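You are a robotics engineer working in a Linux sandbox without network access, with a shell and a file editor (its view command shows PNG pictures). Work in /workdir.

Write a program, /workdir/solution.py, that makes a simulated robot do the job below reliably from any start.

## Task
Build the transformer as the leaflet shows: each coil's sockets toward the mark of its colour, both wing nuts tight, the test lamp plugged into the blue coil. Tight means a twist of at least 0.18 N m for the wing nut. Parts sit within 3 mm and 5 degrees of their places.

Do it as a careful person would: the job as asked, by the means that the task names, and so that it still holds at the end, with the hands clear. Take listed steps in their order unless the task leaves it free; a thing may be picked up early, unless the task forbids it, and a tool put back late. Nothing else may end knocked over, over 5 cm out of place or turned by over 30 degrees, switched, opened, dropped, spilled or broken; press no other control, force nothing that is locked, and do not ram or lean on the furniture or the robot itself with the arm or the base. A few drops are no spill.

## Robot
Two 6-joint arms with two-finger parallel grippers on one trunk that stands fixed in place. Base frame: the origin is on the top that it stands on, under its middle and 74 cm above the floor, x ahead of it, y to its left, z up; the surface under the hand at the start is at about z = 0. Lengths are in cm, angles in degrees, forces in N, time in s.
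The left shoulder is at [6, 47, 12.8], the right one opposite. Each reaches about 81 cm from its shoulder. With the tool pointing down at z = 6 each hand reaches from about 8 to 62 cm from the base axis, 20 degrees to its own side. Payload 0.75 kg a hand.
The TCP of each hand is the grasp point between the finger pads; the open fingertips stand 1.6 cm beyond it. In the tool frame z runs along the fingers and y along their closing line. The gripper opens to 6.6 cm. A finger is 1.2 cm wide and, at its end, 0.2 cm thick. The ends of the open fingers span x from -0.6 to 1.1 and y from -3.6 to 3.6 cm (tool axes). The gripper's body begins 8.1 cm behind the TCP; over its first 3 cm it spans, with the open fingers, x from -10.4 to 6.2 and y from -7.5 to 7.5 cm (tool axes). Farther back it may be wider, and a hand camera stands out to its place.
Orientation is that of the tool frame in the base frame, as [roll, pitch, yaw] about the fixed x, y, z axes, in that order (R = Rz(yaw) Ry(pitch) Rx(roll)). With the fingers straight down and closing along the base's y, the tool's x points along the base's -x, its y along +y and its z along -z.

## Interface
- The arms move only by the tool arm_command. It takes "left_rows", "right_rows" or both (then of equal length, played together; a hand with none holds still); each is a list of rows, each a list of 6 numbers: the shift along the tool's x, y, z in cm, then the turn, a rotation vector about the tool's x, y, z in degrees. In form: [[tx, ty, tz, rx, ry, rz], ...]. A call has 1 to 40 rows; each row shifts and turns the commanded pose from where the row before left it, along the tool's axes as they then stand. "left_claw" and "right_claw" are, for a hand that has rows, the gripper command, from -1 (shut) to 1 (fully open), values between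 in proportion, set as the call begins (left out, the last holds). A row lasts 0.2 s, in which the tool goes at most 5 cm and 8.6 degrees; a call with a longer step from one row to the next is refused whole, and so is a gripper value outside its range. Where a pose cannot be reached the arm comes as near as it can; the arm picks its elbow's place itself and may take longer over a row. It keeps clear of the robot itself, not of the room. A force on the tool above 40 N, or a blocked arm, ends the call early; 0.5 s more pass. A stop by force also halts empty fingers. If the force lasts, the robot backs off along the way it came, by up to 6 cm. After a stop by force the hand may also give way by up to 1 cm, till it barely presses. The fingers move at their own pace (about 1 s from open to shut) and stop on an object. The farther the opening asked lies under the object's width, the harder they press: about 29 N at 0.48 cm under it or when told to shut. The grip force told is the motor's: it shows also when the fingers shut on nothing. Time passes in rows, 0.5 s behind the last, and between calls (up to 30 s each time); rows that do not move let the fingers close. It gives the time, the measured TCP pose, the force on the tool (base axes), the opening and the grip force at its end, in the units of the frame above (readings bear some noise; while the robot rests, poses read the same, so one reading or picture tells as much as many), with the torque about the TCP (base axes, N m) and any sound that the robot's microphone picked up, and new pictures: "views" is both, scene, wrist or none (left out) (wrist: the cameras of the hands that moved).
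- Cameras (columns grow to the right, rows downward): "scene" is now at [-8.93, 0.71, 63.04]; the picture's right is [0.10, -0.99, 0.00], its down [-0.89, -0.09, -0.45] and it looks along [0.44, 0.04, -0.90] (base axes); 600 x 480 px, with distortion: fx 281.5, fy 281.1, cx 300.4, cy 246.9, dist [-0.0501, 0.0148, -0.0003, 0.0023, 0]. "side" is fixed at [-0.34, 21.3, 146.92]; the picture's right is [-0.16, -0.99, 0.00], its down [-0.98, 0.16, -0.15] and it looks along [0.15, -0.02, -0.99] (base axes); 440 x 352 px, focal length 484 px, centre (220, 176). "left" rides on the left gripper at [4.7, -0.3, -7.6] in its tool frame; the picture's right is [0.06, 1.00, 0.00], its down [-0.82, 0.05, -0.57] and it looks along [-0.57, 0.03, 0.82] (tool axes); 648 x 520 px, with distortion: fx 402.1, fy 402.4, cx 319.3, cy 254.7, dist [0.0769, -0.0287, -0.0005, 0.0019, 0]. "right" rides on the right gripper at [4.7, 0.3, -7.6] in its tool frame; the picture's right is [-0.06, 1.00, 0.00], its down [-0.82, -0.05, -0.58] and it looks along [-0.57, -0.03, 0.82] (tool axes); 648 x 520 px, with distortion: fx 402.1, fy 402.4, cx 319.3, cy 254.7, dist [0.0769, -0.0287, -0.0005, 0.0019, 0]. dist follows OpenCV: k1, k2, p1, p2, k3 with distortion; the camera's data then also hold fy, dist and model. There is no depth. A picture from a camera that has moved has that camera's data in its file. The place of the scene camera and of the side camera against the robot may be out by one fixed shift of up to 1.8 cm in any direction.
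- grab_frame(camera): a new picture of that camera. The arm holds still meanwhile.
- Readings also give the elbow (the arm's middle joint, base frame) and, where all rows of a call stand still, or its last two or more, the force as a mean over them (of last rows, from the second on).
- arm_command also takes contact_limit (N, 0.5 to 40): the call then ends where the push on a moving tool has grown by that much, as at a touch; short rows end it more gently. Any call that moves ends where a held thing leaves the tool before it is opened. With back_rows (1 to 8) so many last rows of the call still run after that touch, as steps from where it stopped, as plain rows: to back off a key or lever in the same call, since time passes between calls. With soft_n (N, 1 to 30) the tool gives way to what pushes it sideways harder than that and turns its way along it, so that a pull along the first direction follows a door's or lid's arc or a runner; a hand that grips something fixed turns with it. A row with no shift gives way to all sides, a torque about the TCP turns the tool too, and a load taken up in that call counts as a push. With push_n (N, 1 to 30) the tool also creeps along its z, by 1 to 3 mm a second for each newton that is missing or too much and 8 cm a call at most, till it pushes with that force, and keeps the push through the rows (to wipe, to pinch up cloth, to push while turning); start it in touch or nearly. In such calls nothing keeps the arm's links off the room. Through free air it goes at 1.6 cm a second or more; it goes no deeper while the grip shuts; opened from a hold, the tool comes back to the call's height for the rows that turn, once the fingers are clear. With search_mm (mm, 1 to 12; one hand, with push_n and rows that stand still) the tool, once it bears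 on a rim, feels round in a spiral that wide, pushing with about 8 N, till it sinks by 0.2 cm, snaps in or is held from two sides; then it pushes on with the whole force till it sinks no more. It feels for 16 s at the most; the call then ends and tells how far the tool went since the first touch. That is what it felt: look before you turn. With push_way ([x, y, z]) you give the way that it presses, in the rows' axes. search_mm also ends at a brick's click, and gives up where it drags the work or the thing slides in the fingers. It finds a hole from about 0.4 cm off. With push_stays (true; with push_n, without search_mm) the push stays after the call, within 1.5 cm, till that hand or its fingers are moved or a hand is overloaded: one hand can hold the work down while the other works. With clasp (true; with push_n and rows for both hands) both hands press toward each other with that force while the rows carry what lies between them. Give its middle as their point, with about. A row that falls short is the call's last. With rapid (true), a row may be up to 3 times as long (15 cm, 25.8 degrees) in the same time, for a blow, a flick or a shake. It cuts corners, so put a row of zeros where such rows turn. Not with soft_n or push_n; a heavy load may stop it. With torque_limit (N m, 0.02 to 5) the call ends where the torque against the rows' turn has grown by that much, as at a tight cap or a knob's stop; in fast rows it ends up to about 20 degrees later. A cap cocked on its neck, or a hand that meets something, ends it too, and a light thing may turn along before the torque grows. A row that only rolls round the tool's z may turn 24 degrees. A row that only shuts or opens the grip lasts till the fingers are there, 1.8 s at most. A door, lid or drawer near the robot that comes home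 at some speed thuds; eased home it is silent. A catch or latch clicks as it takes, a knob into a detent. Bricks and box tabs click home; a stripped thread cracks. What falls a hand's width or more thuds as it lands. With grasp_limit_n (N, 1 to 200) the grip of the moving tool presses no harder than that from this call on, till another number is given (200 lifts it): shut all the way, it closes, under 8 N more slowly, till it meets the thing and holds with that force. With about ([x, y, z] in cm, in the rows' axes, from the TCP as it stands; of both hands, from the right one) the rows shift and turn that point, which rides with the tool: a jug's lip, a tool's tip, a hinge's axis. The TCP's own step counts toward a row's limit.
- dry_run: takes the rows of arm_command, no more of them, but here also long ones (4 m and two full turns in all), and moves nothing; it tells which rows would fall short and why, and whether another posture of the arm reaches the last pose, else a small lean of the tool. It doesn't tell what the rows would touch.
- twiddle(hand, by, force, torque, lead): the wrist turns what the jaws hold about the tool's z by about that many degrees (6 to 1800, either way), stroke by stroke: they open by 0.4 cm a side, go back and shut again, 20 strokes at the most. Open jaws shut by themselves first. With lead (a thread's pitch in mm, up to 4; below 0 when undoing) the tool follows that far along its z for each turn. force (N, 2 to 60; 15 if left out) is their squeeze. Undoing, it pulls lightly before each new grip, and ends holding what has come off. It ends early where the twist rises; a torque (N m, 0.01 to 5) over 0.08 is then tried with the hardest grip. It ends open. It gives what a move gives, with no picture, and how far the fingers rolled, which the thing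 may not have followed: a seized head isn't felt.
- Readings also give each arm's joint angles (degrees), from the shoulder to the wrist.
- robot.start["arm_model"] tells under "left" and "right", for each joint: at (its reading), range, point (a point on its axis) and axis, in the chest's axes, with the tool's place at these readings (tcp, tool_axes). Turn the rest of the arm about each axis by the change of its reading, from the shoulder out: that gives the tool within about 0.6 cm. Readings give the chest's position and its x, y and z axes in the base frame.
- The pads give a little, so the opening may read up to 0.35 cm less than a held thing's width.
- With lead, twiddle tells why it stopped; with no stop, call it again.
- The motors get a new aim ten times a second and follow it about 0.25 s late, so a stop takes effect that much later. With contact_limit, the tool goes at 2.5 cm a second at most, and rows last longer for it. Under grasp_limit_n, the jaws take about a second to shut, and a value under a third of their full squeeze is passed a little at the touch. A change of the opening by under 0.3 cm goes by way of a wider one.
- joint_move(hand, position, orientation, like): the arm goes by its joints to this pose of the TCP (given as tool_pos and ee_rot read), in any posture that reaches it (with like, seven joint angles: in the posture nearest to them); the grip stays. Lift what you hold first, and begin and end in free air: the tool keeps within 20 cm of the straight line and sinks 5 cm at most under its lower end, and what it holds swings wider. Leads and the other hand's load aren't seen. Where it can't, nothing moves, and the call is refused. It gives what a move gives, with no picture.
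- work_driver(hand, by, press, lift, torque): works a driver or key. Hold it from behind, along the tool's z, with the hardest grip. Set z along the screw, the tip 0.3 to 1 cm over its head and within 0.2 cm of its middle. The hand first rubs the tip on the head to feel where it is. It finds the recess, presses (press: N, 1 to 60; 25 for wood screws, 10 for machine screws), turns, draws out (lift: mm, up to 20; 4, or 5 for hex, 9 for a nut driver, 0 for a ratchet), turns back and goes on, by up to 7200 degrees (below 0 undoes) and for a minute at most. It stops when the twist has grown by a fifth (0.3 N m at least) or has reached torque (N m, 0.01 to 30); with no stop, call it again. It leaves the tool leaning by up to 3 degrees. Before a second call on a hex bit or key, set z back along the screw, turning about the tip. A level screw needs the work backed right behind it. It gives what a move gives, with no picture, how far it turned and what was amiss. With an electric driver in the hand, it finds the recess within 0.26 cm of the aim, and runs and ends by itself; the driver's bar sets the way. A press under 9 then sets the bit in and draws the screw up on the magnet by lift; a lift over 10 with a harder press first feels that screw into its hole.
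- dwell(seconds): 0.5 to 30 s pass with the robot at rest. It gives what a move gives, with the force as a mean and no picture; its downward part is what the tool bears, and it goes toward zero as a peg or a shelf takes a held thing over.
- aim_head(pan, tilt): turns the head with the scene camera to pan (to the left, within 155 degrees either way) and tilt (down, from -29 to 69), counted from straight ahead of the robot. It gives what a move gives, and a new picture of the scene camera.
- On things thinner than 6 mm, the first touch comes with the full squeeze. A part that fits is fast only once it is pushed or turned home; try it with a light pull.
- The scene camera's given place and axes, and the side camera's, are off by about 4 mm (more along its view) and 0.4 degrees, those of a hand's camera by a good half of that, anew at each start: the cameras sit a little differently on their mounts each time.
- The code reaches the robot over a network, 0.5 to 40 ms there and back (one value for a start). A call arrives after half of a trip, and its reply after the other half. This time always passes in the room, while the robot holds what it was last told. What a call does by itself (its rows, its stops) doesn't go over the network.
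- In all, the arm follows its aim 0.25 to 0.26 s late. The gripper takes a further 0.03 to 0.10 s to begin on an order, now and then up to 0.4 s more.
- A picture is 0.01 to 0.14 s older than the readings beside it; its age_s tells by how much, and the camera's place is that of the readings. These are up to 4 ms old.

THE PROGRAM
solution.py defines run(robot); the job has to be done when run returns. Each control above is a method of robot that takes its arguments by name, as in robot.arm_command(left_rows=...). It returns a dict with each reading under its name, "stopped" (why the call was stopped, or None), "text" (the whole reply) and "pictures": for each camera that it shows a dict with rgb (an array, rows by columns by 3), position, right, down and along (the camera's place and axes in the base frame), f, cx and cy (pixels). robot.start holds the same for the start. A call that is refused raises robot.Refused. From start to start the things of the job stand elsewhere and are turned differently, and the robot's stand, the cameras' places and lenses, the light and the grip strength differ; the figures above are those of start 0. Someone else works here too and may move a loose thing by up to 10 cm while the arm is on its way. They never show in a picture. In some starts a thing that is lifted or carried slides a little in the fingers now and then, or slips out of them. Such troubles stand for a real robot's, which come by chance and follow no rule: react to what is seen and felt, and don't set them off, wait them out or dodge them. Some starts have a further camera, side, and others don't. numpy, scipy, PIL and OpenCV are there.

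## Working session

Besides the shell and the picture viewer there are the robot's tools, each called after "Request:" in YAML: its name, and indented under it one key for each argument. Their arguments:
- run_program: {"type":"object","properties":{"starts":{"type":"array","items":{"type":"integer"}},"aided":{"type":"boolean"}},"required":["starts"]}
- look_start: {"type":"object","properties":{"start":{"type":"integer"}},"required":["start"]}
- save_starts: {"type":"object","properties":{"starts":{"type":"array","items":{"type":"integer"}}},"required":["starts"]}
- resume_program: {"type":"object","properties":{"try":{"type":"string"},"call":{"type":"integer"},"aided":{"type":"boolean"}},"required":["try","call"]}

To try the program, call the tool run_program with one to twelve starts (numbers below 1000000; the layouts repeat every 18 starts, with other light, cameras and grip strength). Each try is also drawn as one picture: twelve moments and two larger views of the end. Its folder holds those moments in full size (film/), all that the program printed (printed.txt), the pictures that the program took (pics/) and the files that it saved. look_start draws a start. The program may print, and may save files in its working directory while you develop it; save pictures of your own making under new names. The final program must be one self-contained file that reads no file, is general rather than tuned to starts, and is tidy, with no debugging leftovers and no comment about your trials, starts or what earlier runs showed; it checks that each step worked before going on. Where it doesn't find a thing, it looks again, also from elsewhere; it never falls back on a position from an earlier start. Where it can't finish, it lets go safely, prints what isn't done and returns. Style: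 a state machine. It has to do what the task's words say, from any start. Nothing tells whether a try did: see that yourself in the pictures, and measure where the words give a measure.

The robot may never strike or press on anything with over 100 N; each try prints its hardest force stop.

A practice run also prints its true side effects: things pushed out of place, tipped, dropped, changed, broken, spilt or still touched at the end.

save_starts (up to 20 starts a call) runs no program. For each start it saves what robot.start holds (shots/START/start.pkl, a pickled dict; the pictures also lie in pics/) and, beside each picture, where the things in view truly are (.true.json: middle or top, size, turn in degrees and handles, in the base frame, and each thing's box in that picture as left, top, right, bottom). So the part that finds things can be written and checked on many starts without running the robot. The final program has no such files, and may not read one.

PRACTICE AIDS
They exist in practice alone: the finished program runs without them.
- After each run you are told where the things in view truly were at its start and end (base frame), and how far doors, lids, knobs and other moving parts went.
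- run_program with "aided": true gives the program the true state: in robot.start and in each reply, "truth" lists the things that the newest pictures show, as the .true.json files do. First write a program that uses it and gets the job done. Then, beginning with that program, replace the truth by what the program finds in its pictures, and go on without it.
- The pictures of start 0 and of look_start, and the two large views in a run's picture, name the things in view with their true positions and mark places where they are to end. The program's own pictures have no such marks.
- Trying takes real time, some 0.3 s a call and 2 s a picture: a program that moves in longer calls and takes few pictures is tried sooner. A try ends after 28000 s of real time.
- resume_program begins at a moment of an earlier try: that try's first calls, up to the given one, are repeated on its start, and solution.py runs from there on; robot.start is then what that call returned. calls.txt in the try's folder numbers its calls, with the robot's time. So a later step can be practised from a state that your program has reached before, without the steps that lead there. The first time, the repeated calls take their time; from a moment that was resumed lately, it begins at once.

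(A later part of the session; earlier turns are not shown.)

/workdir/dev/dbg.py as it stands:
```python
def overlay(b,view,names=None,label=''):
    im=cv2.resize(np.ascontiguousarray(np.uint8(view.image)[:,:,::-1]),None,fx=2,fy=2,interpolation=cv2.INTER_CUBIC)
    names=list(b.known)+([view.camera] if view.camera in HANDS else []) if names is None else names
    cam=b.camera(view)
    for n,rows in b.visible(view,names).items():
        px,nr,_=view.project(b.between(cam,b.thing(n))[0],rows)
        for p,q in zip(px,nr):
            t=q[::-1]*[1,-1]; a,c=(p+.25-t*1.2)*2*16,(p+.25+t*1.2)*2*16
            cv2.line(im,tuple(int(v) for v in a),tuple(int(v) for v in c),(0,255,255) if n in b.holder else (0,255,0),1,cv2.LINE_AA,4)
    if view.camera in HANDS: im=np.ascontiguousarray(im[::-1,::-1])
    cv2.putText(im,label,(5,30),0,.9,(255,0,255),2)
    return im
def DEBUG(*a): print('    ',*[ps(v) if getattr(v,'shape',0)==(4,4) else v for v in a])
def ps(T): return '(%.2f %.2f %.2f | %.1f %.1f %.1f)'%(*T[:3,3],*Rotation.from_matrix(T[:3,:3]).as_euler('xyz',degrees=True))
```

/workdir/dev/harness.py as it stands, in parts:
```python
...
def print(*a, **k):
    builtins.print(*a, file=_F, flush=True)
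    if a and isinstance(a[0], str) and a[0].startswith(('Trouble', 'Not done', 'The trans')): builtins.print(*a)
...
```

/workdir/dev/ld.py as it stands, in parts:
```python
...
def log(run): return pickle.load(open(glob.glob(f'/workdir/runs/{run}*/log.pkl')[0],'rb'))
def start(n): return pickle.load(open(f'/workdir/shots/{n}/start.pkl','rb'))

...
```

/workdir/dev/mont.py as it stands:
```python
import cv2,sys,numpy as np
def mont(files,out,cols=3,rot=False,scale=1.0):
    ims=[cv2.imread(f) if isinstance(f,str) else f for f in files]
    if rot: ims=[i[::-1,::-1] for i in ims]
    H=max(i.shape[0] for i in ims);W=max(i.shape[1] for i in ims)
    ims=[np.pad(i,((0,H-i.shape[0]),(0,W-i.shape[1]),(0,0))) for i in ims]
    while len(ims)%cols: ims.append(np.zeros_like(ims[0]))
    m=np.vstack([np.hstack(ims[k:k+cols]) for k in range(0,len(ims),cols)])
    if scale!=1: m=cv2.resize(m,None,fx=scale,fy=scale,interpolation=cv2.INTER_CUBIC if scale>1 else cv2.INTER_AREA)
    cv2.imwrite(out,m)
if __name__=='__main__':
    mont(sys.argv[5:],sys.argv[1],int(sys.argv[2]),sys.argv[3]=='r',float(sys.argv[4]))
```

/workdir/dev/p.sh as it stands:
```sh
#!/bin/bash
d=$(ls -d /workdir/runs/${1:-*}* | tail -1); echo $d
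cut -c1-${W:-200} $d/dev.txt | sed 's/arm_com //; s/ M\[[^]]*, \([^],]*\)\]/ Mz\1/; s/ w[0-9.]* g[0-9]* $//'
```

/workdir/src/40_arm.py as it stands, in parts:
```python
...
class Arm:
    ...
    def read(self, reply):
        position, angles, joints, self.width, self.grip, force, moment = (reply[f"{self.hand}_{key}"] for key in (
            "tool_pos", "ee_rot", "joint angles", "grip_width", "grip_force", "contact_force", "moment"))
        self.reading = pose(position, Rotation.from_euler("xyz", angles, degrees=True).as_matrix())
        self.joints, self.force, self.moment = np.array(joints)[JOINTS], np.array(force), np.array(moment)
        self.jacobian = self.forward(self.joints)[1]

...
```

```bash
cd /workdir && W=170 dev/p.sh 017 | grep -v "cand\|TRUE core\|  nut (" | awk '/STATE.*screw/{s=1;print} /STATE.*(tighten|recover)/{s=0} !s' | grep -v "^  #[0-9]* look" | cut -c1-150 | head -190
```

```text
/workdir/runs/017_start3
== STATE 249 pick first nut
  #250 336s r p[20.66, -15.95, 7.95] F[0.1, 1.2, 3.8] Mz0.04
  #252 338s r p[20.87, -15.97, 3.4] F[0.0, 1.1, 3.2] Mz0.07
  #254 339s r p[20.81, -16.06, 2.79] F[-1.8, -2.5, 0.9] Mz-0.02
  #255 341s r p[20.86, -16.09, 2.77] F[-2.3, -3.2, 2.8] Mz-0.07
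  #256 342s r p[20.94, -15.87, 5.66] F[2.8, 3.9, -2.7] Mz-0.02
     held {'first nut': array([ 0.51, 62.9 ])}
   TRUE wing nut [21.0, -15.8, 4.9] -161.0 1 [3.8, 5.9]
   TRUE wing nut [23.3, -21.2, 2.0] -160.0 0 [1.0, 3.0]
== STATE 257 put_down first nut
  #258 348s r p[35.91, 0.31, 5.15] F[-5.6, -7.1, -0.3] Mz0.01
  #260 350s r p[35.77, 0.43, 3.32] F[2.4, 3.0, 2.2] Mz0.01
  #261 351s r p[35.78, 0.38, 2.95] F[-6.3, -8.8, 4.4] Mz-0.02
     level (-0.03 0.02 0.22 | 0.8 0.1 0.2)
  #262 352s r p[35.81, 0.4, 2.94] F[0.4, 0.1, 12.0] Mz0.02
     level (-0.02 -0.01 0.21 | 0.7 -0.5 0.1)
   TRUE wing nut [35.7, 0.4, 2.0] -135.0 3 [0.9, 3.1]
   TRUE wing nut [23.3, -21.2, 2.0] -160.0 0 [1.0, 3.0]
== STATE 262 release first nut
  #263 354s r p[35.76, 0.34, 2.99] F[-6.4, -6.6, -1.3] Mz-0.03
  #264 355s r p[35.82, 0.58, 8.86] F[6.1, 8.0, -0.7] Mz0.03
  #265 357s r p[35.82, 0.58, 8.91] F[5.0, 6.5, -1.7] Mz-0.03
     released (9.10 -5.30 -11.20 | -0.6 -0.3 135.0)
== STATE 266 choose first nut
     grasp left (0.00 0.00 1.97 | 180.0 0.0 0.0) stand (0.00 7.80 9.40 | 0.0 0.0 135.0)
== STATE 266 pick first nut
  #267 362s r p[28.67, -37.05, 24.04] F[5.1, 2.5, 2.5] Mz-0.03
  #268 366s l p[35.04, -0.27, 7.91] F[-6.1, 11.4, -2.6] Mz-0.02
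  #270 368s l p[34.91, -0.52, 3.27] F[0.2, 0.1, 2.9] Mz0.01
  #272 370s l p[34.8, -0.32, 2.7] F[3.3, -4.1, 2.3] Mz0.0
  #273 371s l p[35.11, -0.34, 3.08] F[-5.2, 6.1, -0.1] Mz0.0
  #274 372s l p[35.3, -0.0, 2.82] F[0.8, -3.1, 2.7] Mz0.01
  #275 373s l p[35.26, 0.08, 2.65] F[3.2, -5.1, 6.9] Mz0.0
  #276 375s l p[35.18, 0.12, 4.13] F[6.4, -9.8, -1.5] Mz0.0
     held {'first nut': array([ 0.81, 67.3 ])}
   TRUE wing nut [35.5, 0.4, 3.5] -135.0 2 [2.4, 4.5]
   TRUE wing nut [23.3, -21.2, 2.0] -160.0 0 [1.0, 3.0]
== STATE 277 place first nut
  #278 378s l p[26.23, 5.33, 16.36] F[2.5, -7.0, 1.2] Mz0.0
     held {'first nut': array([ 0.83, 66.3 ])}
  #280 379s l p[26.26, 5.38, 15.67] F[3.7, -9.4, 1.1] Mz0.02
     held {'first nut': array([ 0.84, 62.3 ])}
  #282 380s l p[26.28, 5.39, 15.51] F[-1.3, 4.5, 0.1] Mz-0.03
     hover (-0.01 0.03 1.50 | -0.3 -0.5 0.2) [0.04 0.03 0.05 0.55 0.52 0.47]
  #283 381s l p[26.3, 5.32, 15.44] F[0.0, -0.1, 1.7] Mz0.01
     level (-0.07 0.07 1.43 | -0.3 -0.5 0.2)
  #284 382s l p[26.35, 5.29, 15.15] F[0.8, -1.0, 5.1] Mz0.0
     level (-0.14 0.06 1.14 | -0.2 -0.2 0.1)
  #285 383s l p[26.36, 5.26, 15.15] F[2.4, -3.5, 8.3] Mz-0.04
     level (-0.17 0.07 1.14 | -0.2 -0.1 -0.1)
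  #286 384s l p[26.37, 5.26, 15.15] F[1.3, -3.4, 13.2] Mz0.02
     level (-0.19 0.07 1.14 | -0.1 0.4 -0.1)
     held {'first nut': array([ 0.83, 62.3 ])}
     end (-0.18 0.09 1.14 | -0.1 0.4 -0.2)
  #288 386s l p[26.32, 5.39, 15.84] F[1.6, -0.6, -3.8] Mz-0.01
  #289 386s l p[26.37, 5.39, 15.84] F[-0.1, -1.0, 2.5] Mz0.01
  #290 388s l p[26.36, 5.43, 15.4] F[-2.5, 4.5, -1.4] Mz0.03
     held {'first nut': array([ 0.84, 62.3 ])}
  #292 389s l p[26.39, 5.46, 15.48] F[0.6, 0.4, -4.2] Mz0.02
  #293 390s l p[26.38, 5.41, 15.51] F[4.1, -9.0, 0.5] Mz0.04
  #294 390s l p[26.29, 5.48, 15.54] F[0.9, -2.4, -1.8] Mz-0.01
  #295 391s l p[26.37, 5.49, 15.55] F[2.8, -5.8, 0.2] Mz-0.02
  #296 392s l p[26.4, 5.4, 15.6] F[4.7, -8.7, 1.5] Mz0.02
  #297 393s l p[26.29, 5.41, 15.53] F[3.4, -7.5, 2.2] Mz-0.02
     hover (-0.01 0.03 1.51 | 0.4 -0.3 -0.1) [0.06 0.06 0.07 0.55 0.52 0.47]
  #298 394s l p[26.28, 5.45, 14.88] F[-2.5, 5.3, -1.5] Mz0.03
     level (0.05 0.00 0.87 | 0.2 -0.9 0.0)
  #299 395s l p[26.33, 5.38, 14.73] F[-0.3, 0.7, 2.4] Mz0.0
     level (-0.04 0.02 0.72 | 0.2 -0.8 0.0)
  #300 396s l p[26.32, 5.44, 14.53] F[1.3, -1.9, 12.6] Mz0.02
     level (-0.00 -0.01 0.51 | 0.3 -0.3 0.0)
  #301 397s l p[26.32, 5.44, 14.53] F[-3.9, 7.7, 9.4] Mz0.03
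     level (-0.01 -0.01 0.51 | 0.3 -0.2 0.0)
     held {'first nut': array([ 0.86, 56.1 ])}
     end (0.04 -0.02 0.58 | -0.5 -0.6 -0.4)
   TRUE wing nut [26.6, 5.8, 13.8] -136.0 0 [12.8, 14.8]
   TRUE wing nut [23.3, -21.2, 2.0] -160.0 0 [1.0, 3.0]
== STATE 302 screw first nut
== STATE 371 tighten first nut
  #372 523s l p[26.35, 5.39, 14.07] F[-2.0, 3.8, -1.7] Mz-0.02
  #373 524s l p[26.38, 5.39, 14.08] F[0.7, -1.7, 0.5] Mz0.0
  #375 526s l p[26.4, 5.34, 14.11] F[-1.3, 2.6, 0.4] Mz0.0
  #376 528s l p[26.41, 5.33, 14.12] F[-2.7, 3.6, -0.2] Mz0.1
  #377 529s l p[26.41, 5.33, 14.12] F[-0.8, 1.2, -0.7] Mz0.04
  #378 530s l p[26.41, 5.33, 14.12] F[-0.8, -0.5, 0.1] Mz-0.04
  #379 532s l p[26.4, 5.33, 14.13] F[-1.4, 1.7, 0.2] Mz-0.12
  #380 533s l p[26.38, 5.32, 14.12] F[0.0, -0.8, 0.9] Mz0.13
  #381 534s l p[26.36, 5.33, 14.1] F[0.2, -0.3, 0.6] Mz0.27
  #382 536s l p[26.37, 5.34, 14.1] F[-1.1, 0.0, 0.9] Mz0.29
  #383 537s l p[26.37, 5.34, 14.1] F[-0.3, -1.0, 0.7] Mz0.33
  #384 538s l p[26.37, 5.34, 14.1] F[0.4, -3.0, 2.6] Mz0.41
  #385 540s l p[26.37, 5.34, 14.1] F[1.6, -4.3, 4.3] Mz0.42
  #386 541s l p[26.37, 5.34, 14.1] F[1.1, -4.4, 4.0] Mz0.54
  #387 542s l p[26.42, 5.33, 14.09] F[1.9, -4.4, 2.7] Mz0.02
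  #388 544s l p[26.27, 5.06, 18.95] F[0.3, 0.0, -4.0] Mz0.02
  #389 546s l p[26.26, 5.04, 19.18] F[1.1, -1.7, -2.0] Mz0.01
   TRUE wing nut [26.6, 5.8, 13.2] -171.0 0 [12.2, 14.2]
   TRUE wing nut [23.3, -21.2, 2.0] -160.0 0 [1.0, 3.0]
== STATE 390 confirm first nut
== STATE 390 choose first nut
     grasp right (0.00 0.00 1.97 | 180.0 0.0 180.0) stand (0.00 -7.80 9.40 | 0.0 0.0 45.0)
== STATE 390 pick second nut
  #391 549s l p[28.48, 32.67, 23.97] F[5.2, -3.0, 2.3] Mz0.04
  #392 552s r p[22.94, -21.23, 7.87] F[-2.9, -5.0, 0.3] Mz0.0
  #394 554s r p[23.05, -21.09, 3.07] F[0.7, 1.0, 3.3] Mz-0.04
  #396 555s r p[23.13, -21.05, 2.7] F[0.5, 0.8, 2.5] Mz-0.05
  #397 556s r p[23.14, -21.04, 2.69] F[-0.3, -0.3, 3.1] Mz0.03
  #398 558s r p[23.14, -20.88, 5.21] F[0.8, 1.8, -3.6] Mz0.02
     held {'second nut': array([ 0.83, 62.3 ])}
   TRUE wing nut [26.6, 5.8, 13.2] -171.0 0 [12.2, 14.2]
   TRUE wing nut [23.3, -21.1, 4.5] -160.0 0 [3.5, 5.5]
== STATE 399 place second nut
  #400 562s r p[26.35, -9.5, 16.92] F[0.8, 0.9, 3.9] Mz0.01
     held {'second nut': array([ 0.77, 62.3 ])}
  #402 563s r p[26.24, -9.51, 15.8] F[4.6, 8.5, 1.4] Mz-0.01
  #403 564s r p[26.38, -9.55, 15.35] F[-2.2, -2.7, 0.5] Mz0.02
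     held {'second nut': array([ 0.8, 62.3])}
  #405 565s r p[26.36, -9.59, 15.41] F[1.2, 2.4, -3.8] Mz-0.01
  #406 566s r p[26.37, -9.56, 15.59] F[2.7, 5.1, -1.8] Mz0.0
     hover (-0.02 -0.01 1.46 | -0.5 0.7 -0.1) [0.04 0.04 0.06 0.56 0.53 0.48]
  #407 567s r p[26.35, -9.51, 15.3] F[3.9, 6.7, 1.7] Mz-0.03
     level (0.02 0.04 1.17 | -0.4 0.2 -0.2)
  #408 568s r p[26.35, -9.55, 15.06] F[-0.5, -0.1, 2.9] Mz-0.04
     level (-0.01 0.01 0.93 | -0.6 0.2 -0.2)
  #409 569s r p[26.36, -9.54, 14.83] F[-3.5, -6.3, 1.0] Mz0.01
     level (-0.01 -0.00 0.70 | -0.8 0.5 -0.2)
  #410 570s r p[26.37, -9.57, 14.75] F[0.4, -1.1, 14.3] Mz0.06
     level (-0.01 -0.02 0.62 | -0.6 0.1 -0.3)
  #411 571s r p[26.37, -9.57, 14.74] F[-0.7, -2.9, 14.4] Mz-0.04
     level (0.01 -0.02 0.60 | -0.4 -0.5 -0.1)
     held {'second nut': array([ 0.78, 56.  ])}
     end (-0.06 -0.01 0.61 | -0.3 2.0 -1.4)
   TRUE wing nut [26.6, 5.8, 13.2] -171.0 0 [12.2, 14.2]
   TRUE wing nut [26.6, -9.8, 13.8] 135.0 0 [12.8, 14.8]
== STATE 412 screw second nut
== STATE 478 tighten second nut
  #479 693s r p[26.34, -9.65, 13.94] F[-1.4, -2.3, -0.7] Mz0.01
  #480 694s r p[26.33, -9.66, 13.94] F[-0.1, -0.1, 0.4] Mz0.0
  #482 696s r p[26.35, -9.64, 13.94] F[-1.1, -1.1, 0.1] Mz-0.01
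  #483 698s r p[26.35, -9.64, 13.94] F[-0.1, -1.2, -0.2] Mz0.13
  #484 699s r p[26.35, -9.64, 13.94] F[-0.6, -1.7, 0.2] Mz-0.01
  #485 700s r p[26.35, -9.64, 13.94] F[0.5, -0.6, 0.9] Mz-0.01
  #486 702s r p[26.35, -9.65, 13.94] F[1.6, 3.2, 2.5] Mz-0.1
  #487 703s r p[26.36, -9.66, 13.94] F[1.4, 3.3, 1.6] Mz0.12
  #488 704s r p[26.36, -9.68, 13.94] F[2.5, 3.1, -0.3] Mz0.2
  #489 706s r p[26.34, -9.64, 13.92] F[0.4, -0.9, 1.6] Mz0.23
  #490 707s r p[26.34, -9.64, 13.93] F[-0.6, -2.3, 0.2] Mz0.39
  #491 709s r p[26.35, -9.64, 13.93] F[0.4, -2.2, 0.5] Mz0.4
  #492 710s r p[26.34, -9.64, 13.93] F[0.3, -2.0, 0.3] Mz0.48
  #493 711s r p[26.35, -9.65, 13.92] F[-0.4, -1.2, 0.3] Mz0.0
  #494 713s r p[26.36, -9.47, 19.64] F[0.4, -0.1, -3.2] Mz0.01
  #495 715s r p[26.36, -9.48, 19.72] F[1.8, 2.8, -1.3] Mz0.0
   TRUE wing nut [26.6, 5.8, 13.2] -171.0 0 [12.2, 14.2]
   TRUE wing nut [26.6, -9.8, 13.2] 102.0 0 [12.2, 14.2]
== STATE 496 confirm second nut
== STATE 496 choose second nut
     grasp right (0.00 0.00 1.94 | 180.0 0.0 180.0) blue coil (-4.19 0.00 1.70 | 0.0 0.0 0.0)
== STATE 496 pick lamp
  #497 718s r p[22.13, -27.22, 9.85] F[3.2, 5.3, 0.2] Mz0.01
  #499 720s r p[22.06, -27.47, 4.97] F[0.6, 0.6, 2.8] Mz-0.03
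  #501 721s r p[21.96, -27.54, 4.36] F[-2.0, -0.7, 1.7] Mz0.05
  #502 722s r p[22.07, -27.37, 4.61] F[1.3, 1.7, -2.8] Mz0.01
  #503 723s r p[22.0, -27.42, 4.32] F[-2.5, -3.3, -0.4] Mz-0.03
  #504 724s r p[21.91, -27.34, 4.55] F[0.8, 1.7, -2.2] Mz-0.01
  #505 726s r p[21.96, -27.31, 4.59] F[-1.0, -0.2, -0.6] Mz0.02
  #506 727s r p[22.08, -27.22, 7.12] F[1.0, -0.9, -4.3] Mz0.05
     held {'lamp': array([ 0.89, 16.9 ])}
   TRUE test lamp [22.2, -27.4, 6.3] -90.0 0 [3.8, 8.8]
== STATE 507 place lamp
  #508 730s r p[21.6, -5.75, 11.72] F[-0.2, -1.7, 1.4] Mz0.04
     held {'lamp': array([ 0.92, 16.9 ])}
  #510 732s r p[21.72, -5.54, 10.47] F[0.3, 0.5, 3.1] Mz-0.02
  #511 733s r p[21.82, -5.52, 10.22] F[-1.1, -0.8, 2.3] Mz-0.05
  #512 734s r p[21.95, -5.59, 10.04] F[-1.5, -3.8, -0.3] Mz0.02
  #513 735s r p[22.16, -5.63, 10.01] F[-1.5, -2.5, 0.7] Mz0.0
     held {'lamp': array([ 0.85, 16.9 ])}
  #515 737s r p[22.26, -5.72, 10.04] F[-2.1, -4.2, -0.6] Mz-0.03
  #516 738s r p[22.3, -5.62, 10.03] F[-0.6, -1.0, -0.7] Mz-0.03
  #517 739s r p[22.3, -5.63, 10.03] F[0.8, 0.3, 1.1] Mz0.0
     hover (-0.01 0.04 1.60 | -0.3 -0.4 0.2) [0.04 0.14 0.07 1.5  1.04 0.77]
  #518 740s r p[22.31, -5.61, 9.8] F[-0.2, -1.9, 2.1] Mz0.02
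     level (-0.00 0.05 1.37 | -0.4 -0.3 0.2)
  #519 740s r p[22.36, -5.61, 9.41] F[-1.1, -3.2, -0.3] Mz0.03
     level (0.04 0.04 0.98 | -0.8 -0.2 0.1)
  #520 742s r p[22.36, -5.57, 9.11] F[-0.9, 1.2, 3.3] Mz0.03
     level (0.05 0.09 0.68 | -0.4 -0.3 0.1)
  #521 743s r p[22.35, -5.58, 8.62] F[-4.1, -5.8, 3.8] Mz-0.03
     level (0.03 0.06 0.20 | -0.9 -0.1 0.0)
  #522 744s r p[22.35, -5.57, 8.57] F[-2.0, -4.4, 5.0] Mz0.01
```

View /workdir/runs/017_start3/film.png

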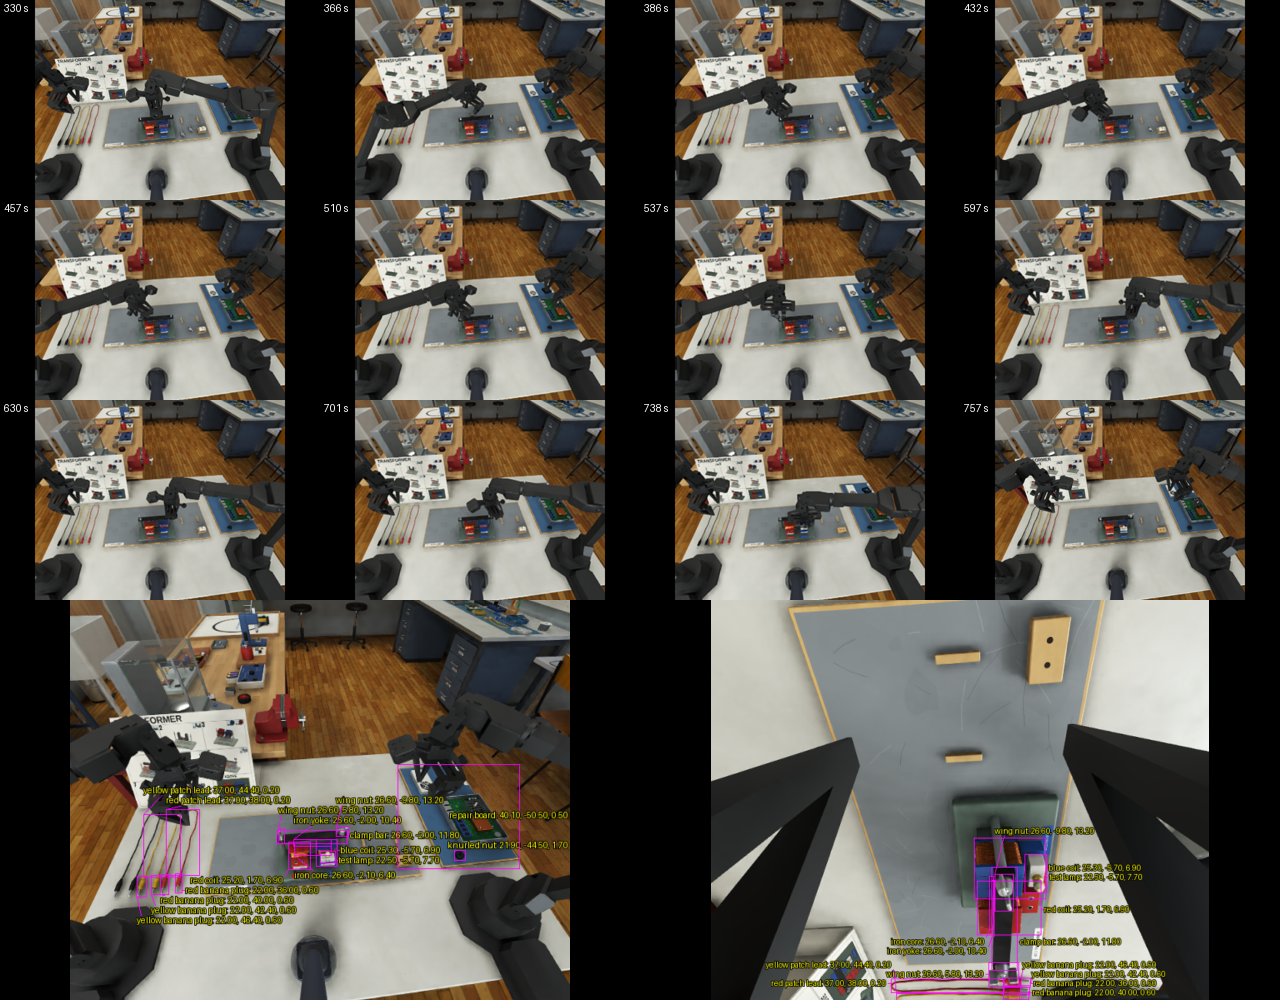

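```bash
cd /workdir && W=190 dev/p.sh 017 | awk '/#521/{f=1} f' ; ls runs/017_start3/o0{49[89],5[0-2]*}*.jpg; python dev/mont.py /tmp/m.png 3 n .6 runs/017_start3/o0498r.jpg runs/017_start3/o0500r.jpg runs/017_start3/o0507r.jpg runs/017_start3/o0514r.jpg $(ls runs/017_start3/o052*r.jpg)
```

```text
  #521 743s r p[22.35, -5.58, 8.62] F[-4.1, -5.8, 3.8] Mz-0.03
     level (0.03 0.06 0.20 | -0.9 -0.1 0.0)
  #522 744s r p[22.35, -5.57, 8.57] F[-2.0, -4.4, 5.0] Mz0.01
     level (0.03 0.07 0.15 | -1.0 -0.1 0.0)
  #523 745s r p[22.36, -5.5, 8.51] F[0.6, 2.7, 13.5] Mz-0.11
     level (0.05 0.16 0.08 | -0.3 -0.4 -0.2)
  #524 746s r p[22.28, -5.5, 8.43] F[-0.9, -0.5, 15.5] Mz-0.05 w3.49 g32 ['heard: snap']
     level (-0.01 0.19 -0.00 | 0.5 -0.9 -0.3)
     held {'lamp': array([ 0.9, 16.9])}
  #525 look right stand 0.78/103 red coil 0.77/50 blue coil 0.28/66 clamp bar 0.34/8 yoke 0.64/12 | lamp (0.01 -0.00 2.08 | -179.8 4.5 -179.9)
     end (0.02 0.22 0.02 | 0.8 -2.4 -0.4)
   TRUE test lamp [22.5, -5.7, 7.6] -90.0 1 [5.1, 10.1]
   TRUE core stand [25.4, -2.0, 7.2] -90.0 0 [1.0, 13.4]
== STATE 525 release lamp
  #526 748s r p[22.29, -5.51, 8.47] F[-0.6, -1.9, 0.0] Mz0.01
  #527 750s r p[22.29, -5.44, 13.83] F[0.0, 0.8, -4.9] Mz-0.02
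  #528 752s r p[22.33, -5.44, 13.88] F[1.1, 3.0, -2.8] Mz0.01
  #529 look right stand 0.85/109 red coil 0.78/119 blue coil 0.48/80 clamp bar 0.85/30 core 0.65/10 yoke 0.74/17 second nut 0.69/67 lamp 0.96/27
     released (0.04 0.20 0.07 | 0.6 -2.0 -0.4)
== STATE 529 choose lamp
   TRUE test lamp [22.5, -5.7, 7.7] -91.0 0 [5.2, 10.1]
   TRUE core stand [25.4, -2.0, 7.2] -90.0 0 [1.0, 13.4]
== STATE 529 confirm lamp
== STATE 529 choose lamp
== STATE 529 survey lamp
  #530 753s l p[29.01, 24.49, 23.5] F[-3.3, 2.8, -4.0] Mz-0.02
  #531 757s r p[29.39, -28.85, 24.05] F[5.6, 3.8, 1.9] Mz-0.02
  #534 look scene stand 0.59/192 red coil 0.66/143 blue coil 0.66/75 clamp bar 0.74/63 core 0.50/16 yoke 0.57/29 lamp 0.85/29 first nut 0.35/85 second nut 0.51/84
  #534 look right stand 0.74/134 red coil 0.82/107 blue coil 0.76/67 clamp bar 0.83/48 core 0.45/5 lamp 0.62/29 first nut 0.60/74 second nut 0.57/60
  #534 look left stand 0.80/148 red coil 0.86/119 blue coil 0.78/57 clamp bar 0.88/56 yoke 0.94/19 lamp 0.86/23 first nut 0.68/84 second nut 0.47/59
     support {'stand': 0.43, 'red coil': 0.96, 'blue coil': 0.47, 'clamp bar': 0.68, 'core': 0.01, 'yoke': 0.16, 'lamp': 0.79, 'first nut': 0.4, 'second nut': 0.28}
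== STATE 534 choose lamp
== STATE 534 finish lamp
The transformer is built.
cpu 27.939260491
runs/017_start3/o0498r.jpg
runs/017_start3/o0500r.jpg
runs/017_start3/o0507r.jpg
runs/017_start3/o0509r.jpg
runs/017_start3/o0514r.jpg
runs/017_start3/o0525r.jpg
runs/017_start3/o0529r.jpg
```

View /tmp/m.png

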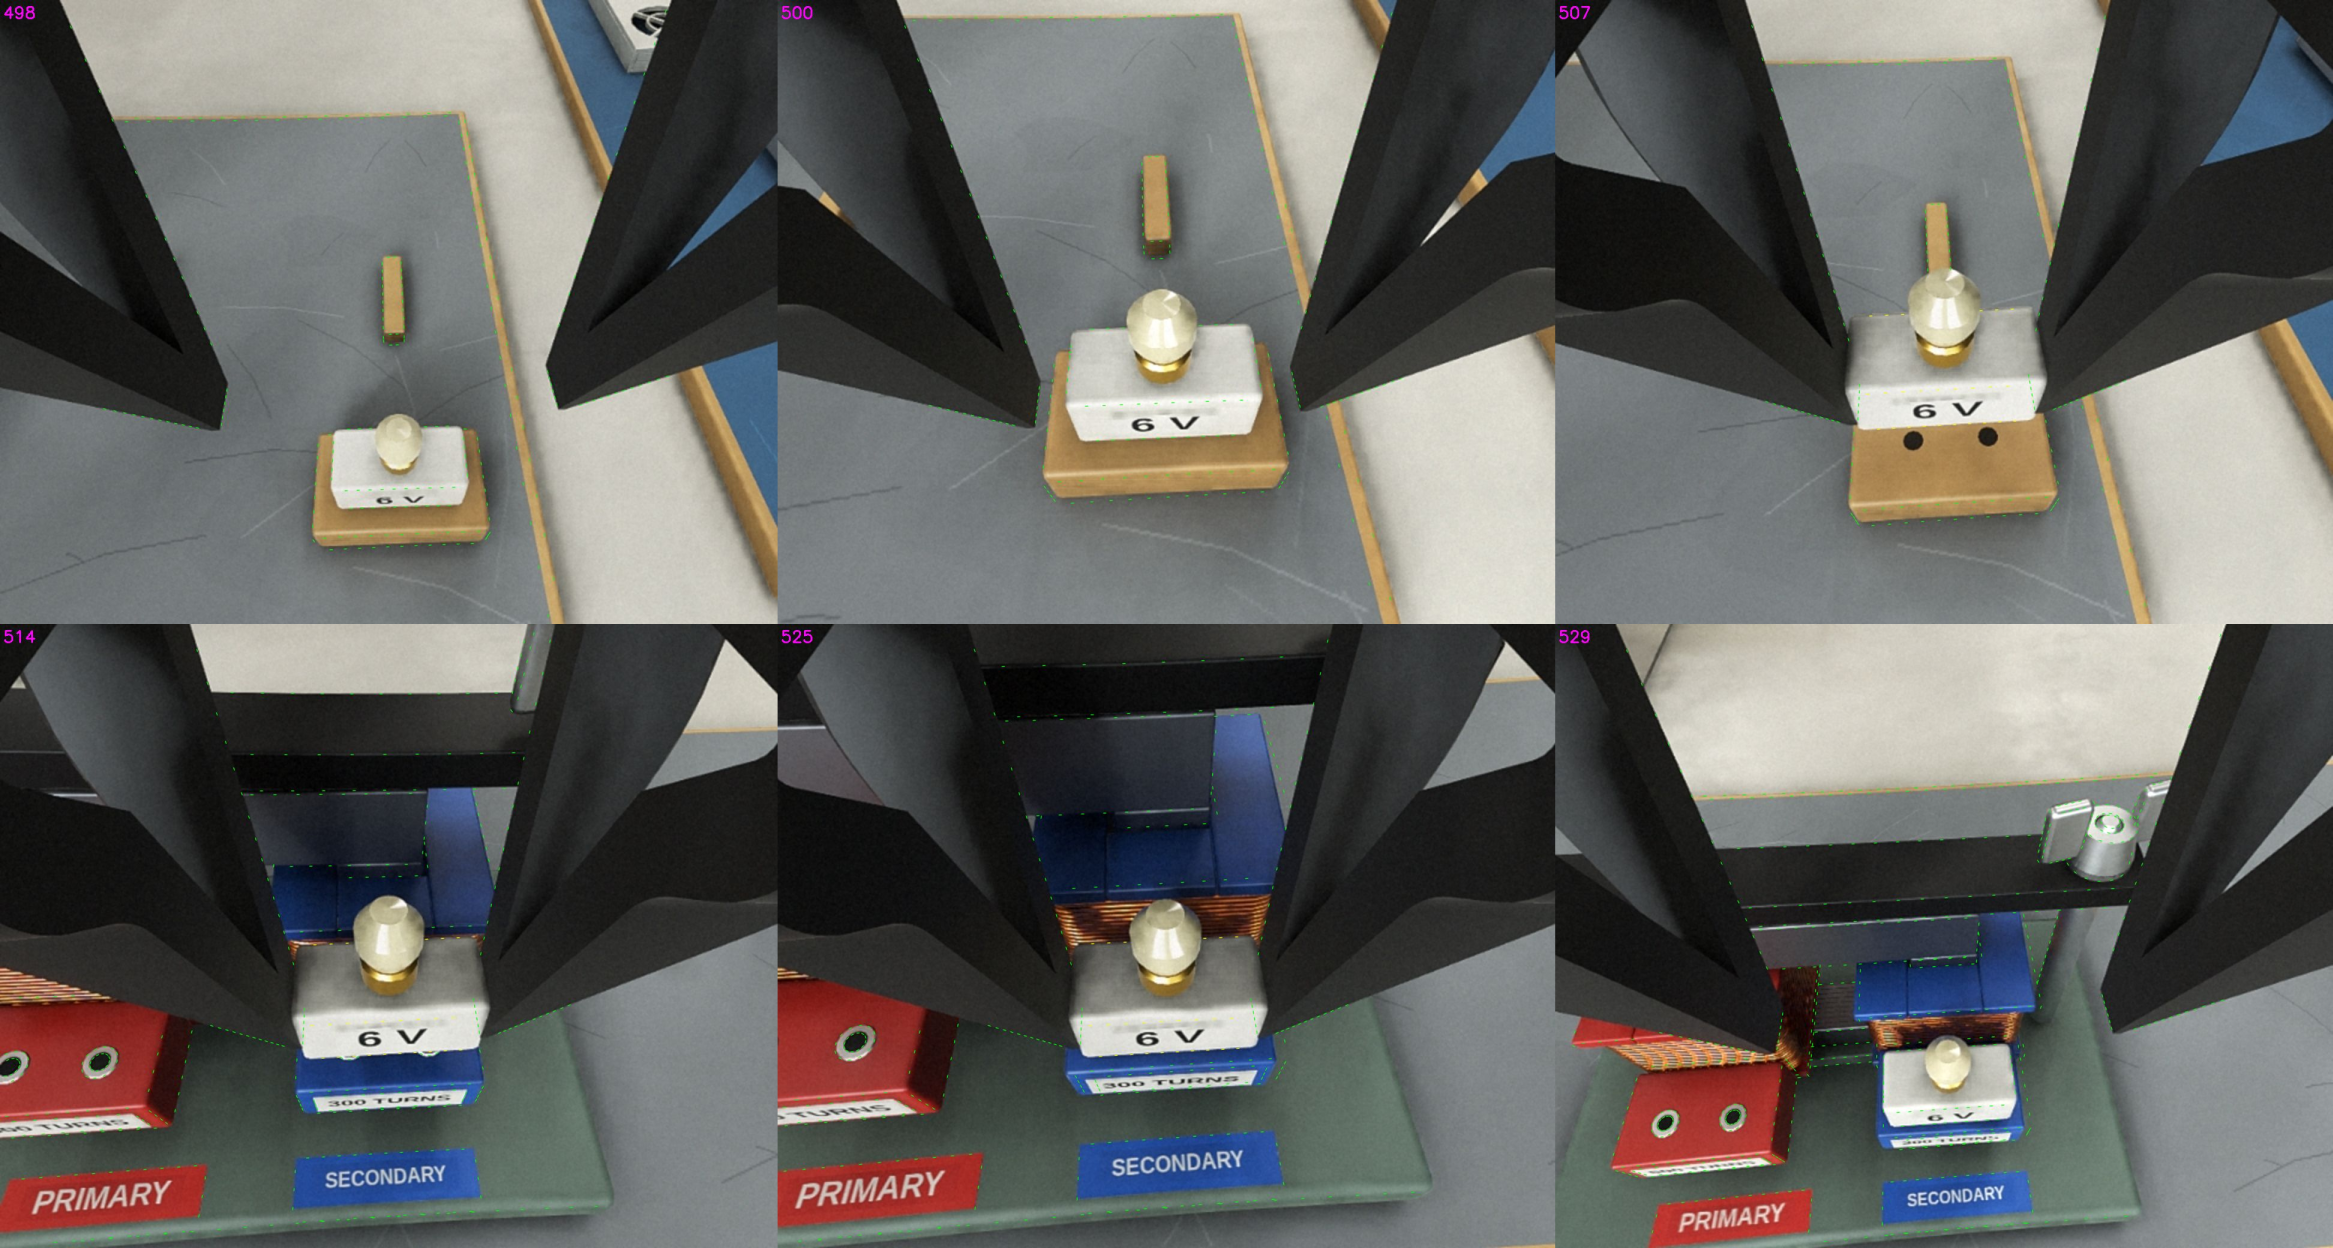

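```bash
cd /workdir && grep -ho "heard[^']*" runs/*/dev.txt | sort | uniq -c; python - <<'E'
exec(open('/workdir/dev/ld.py').read())
e=[e for e in log('017') if e[0]==524][0]; print({k:v for k,v in e[3].items() if k not in('truth','text') and not k.startswith(('left','right','chest'))}); print(e[3]['text'][-300:])
E
grep -h "heard" runs/01[5-7]*/dev.txt | cut -c1-220
```

```text
      1 heard: snap
{'stopped': None, 'time_s': 746.0, 'head pan, tilt': [-6.0, 51.1], 'heard': 'snap'}
_joint angles: [67.4, 20.7, 0.0, 89.4, 2.7, 69.3, 68.5]
right_elbow: [12.2, -32.0, 38.7]
right joints allow a turn about the tool's z of: [100.0, -240.0]
chest position: [0.01, -0.0, 12.8]
chest axes: [[1.0, 0.0, 0.0001], [0.0, 1.0, 0.0], [-0.0001, 0.0, 1.0]]
head pan, tilt: [-6.0, 51.1]
heard: snap
  #524 746s arm_com r p[22.28, -5.5, 8.43] F[-0.9, -0.5, 15.5] M[-0.47, -0.02, -0.05] w3.49 g32 ['heard: snap']
```

```bash
cd /workdir && python - <<'E'
exec(open('/workdir/dev/ld.py').read())
for n in range(18):
    s=start(n); print(n,s['left_tool_pos'],s['left_ee_rot'],s['right_tool_pos'],s['right_ee_rot'],s['head pan, tilt'],list(s['pictures']))
E
```

```text
0 [35.89, 21.31, 22.81] [179.4, -0.6, 179.8] [28.12, -6.34, 26.79] [-179.2, -0.4, -179.7] [5.7, 63.5] ['scene', 'right', 'left', 'side']
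1 [31.71, 15.44, 22.77] [179.3, -0.5, 179.7] [34.12, -8.89, 22.68] [-179.2, -0.6, -179.8] [7.9, 58.6] ['scene', 'right', 'left', 'side']
2 [34.21, 8.54, 22.66] [179.2, -0.6, 179.7] [29.68, -19.21, 27.98] [-179.4, -0.5, -179.9] [-17.3, 63.9] ['scene', 'right', 'left', 'side']
3 [33.51, 11.01, 25.13] [179.3, -0.5, 179.7] [31.47, -15.86, 22.78] [-179.3, -0.6, -179.8] [-6.0, 51.1] ['scene', 'right', 'left', 'side']
4 [32.46, 13.81, 22.71] [179.2, -0.5, 179.7] [29.86, -18.86, 25.62] [-179.5, -0.5, -179.8] [-6.2, 61.5] ['scene', 'right', 'left', 'side']
5 [33.26, 11.67, 26.09] [179.3, -0.6, 179.6] [32.03, -14.74, 22.77] [-179.3, -0.6, -179.8] [-13.5, 60.3] ['scene', 'right', 'left', 'side']
6 [33.53, 10.72, 22.72] [179.3, -0.6, 179.7] [31.67, -15.43, 22.81] [-179.5, -0.6, -179.7] [-9.9, 50.5] ['scene', 'right', 'left', 'side']
7 [33.04, 12.36, 27.19] [179.3, -0.6, 179.7] [32.41, -13.91, 22.78] [-179.3, -0.6, -179.7] [-4.9, 58.8] ['scene', 'right', 'left', 'side']
8 [28.05, 6.62, 27.56] [179.1, -0.5, 179.7] [32.54, -13.65, 26.49] [-179.3, -0.5, -179.7] [3.1, 59.2] ['scene', 'right', 'left', 'side']
9 [28.13, 6.42, 27.07] [179.2, -0.4, 179.7] [34.75, -23.05, 22.82] [-179.5, -0.7, -179.9] [-3.4, 57.9] ['scene', 'right', 'left', 'side']
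10 [28.08, 6.72, 27.72] [179.2, -0.4, 179.6] [36.17, -20.85, 22.81] [-179.4, -0.6, -179.8] [1.7, 59.3] ['scene', 'right', 'left', 'side']
11 [32.97, 12.52, 26.73] [179.3, -0.6, 179.6] [29.54, -19.36, 29.79] [-179.5, -0.5, -179.8] [3.9, 51.1] ['scene', 'right', 'left', 'side']
12 [32.4, 14.02, 27.85] [179.3, -0.6, 179.7] [30.08, -18.51, 24.93] [-179.5, -0.5, -179.8] [-0.3, 57.9] ['scene', 'right', 'left', 'side']
13 [28.11, 6.42, 26.67] [179.1, -0.5, 179.7] [31.8, -15.33, 22.83] [-179.4, -0.5, -179.7] [-2.3, 58.5] ['scene', 'right', 'left', 'side']
14 [32.46, 13.76, 22.71] [179.3, -0.6, 179.6] [32.32, -14.07, 22.73] [-179.3, -0.7, -179.8] [2.1, 50.6] ['scene', 'right', 'left', 'side']
15 [34.15, 8.66, 22.69] [179.3, -0.6, 179.6] [31.28, -16.37, 22.81] [-179.5, -0.6, -179.7] [0.5, 57.9] ['scene', 'right', 'left', 'side']
16 [33.85, 9.83, 22.7] [179.2, -0.5, 179.7] [31.54, -15.8, 27.46] [-179.4, -0.4, -179.8] [4.6, 55.3] ['scene', 'right', 'left', 'side']
17 [33.03, 12.23, 22.78] [179.3, -0.4, 179.8] [35.14, -22.49, 22.8] [-179.5, -0.6, -179.8] [6.6, 56.6] ['scene', 'right', 'left', 'side']
```

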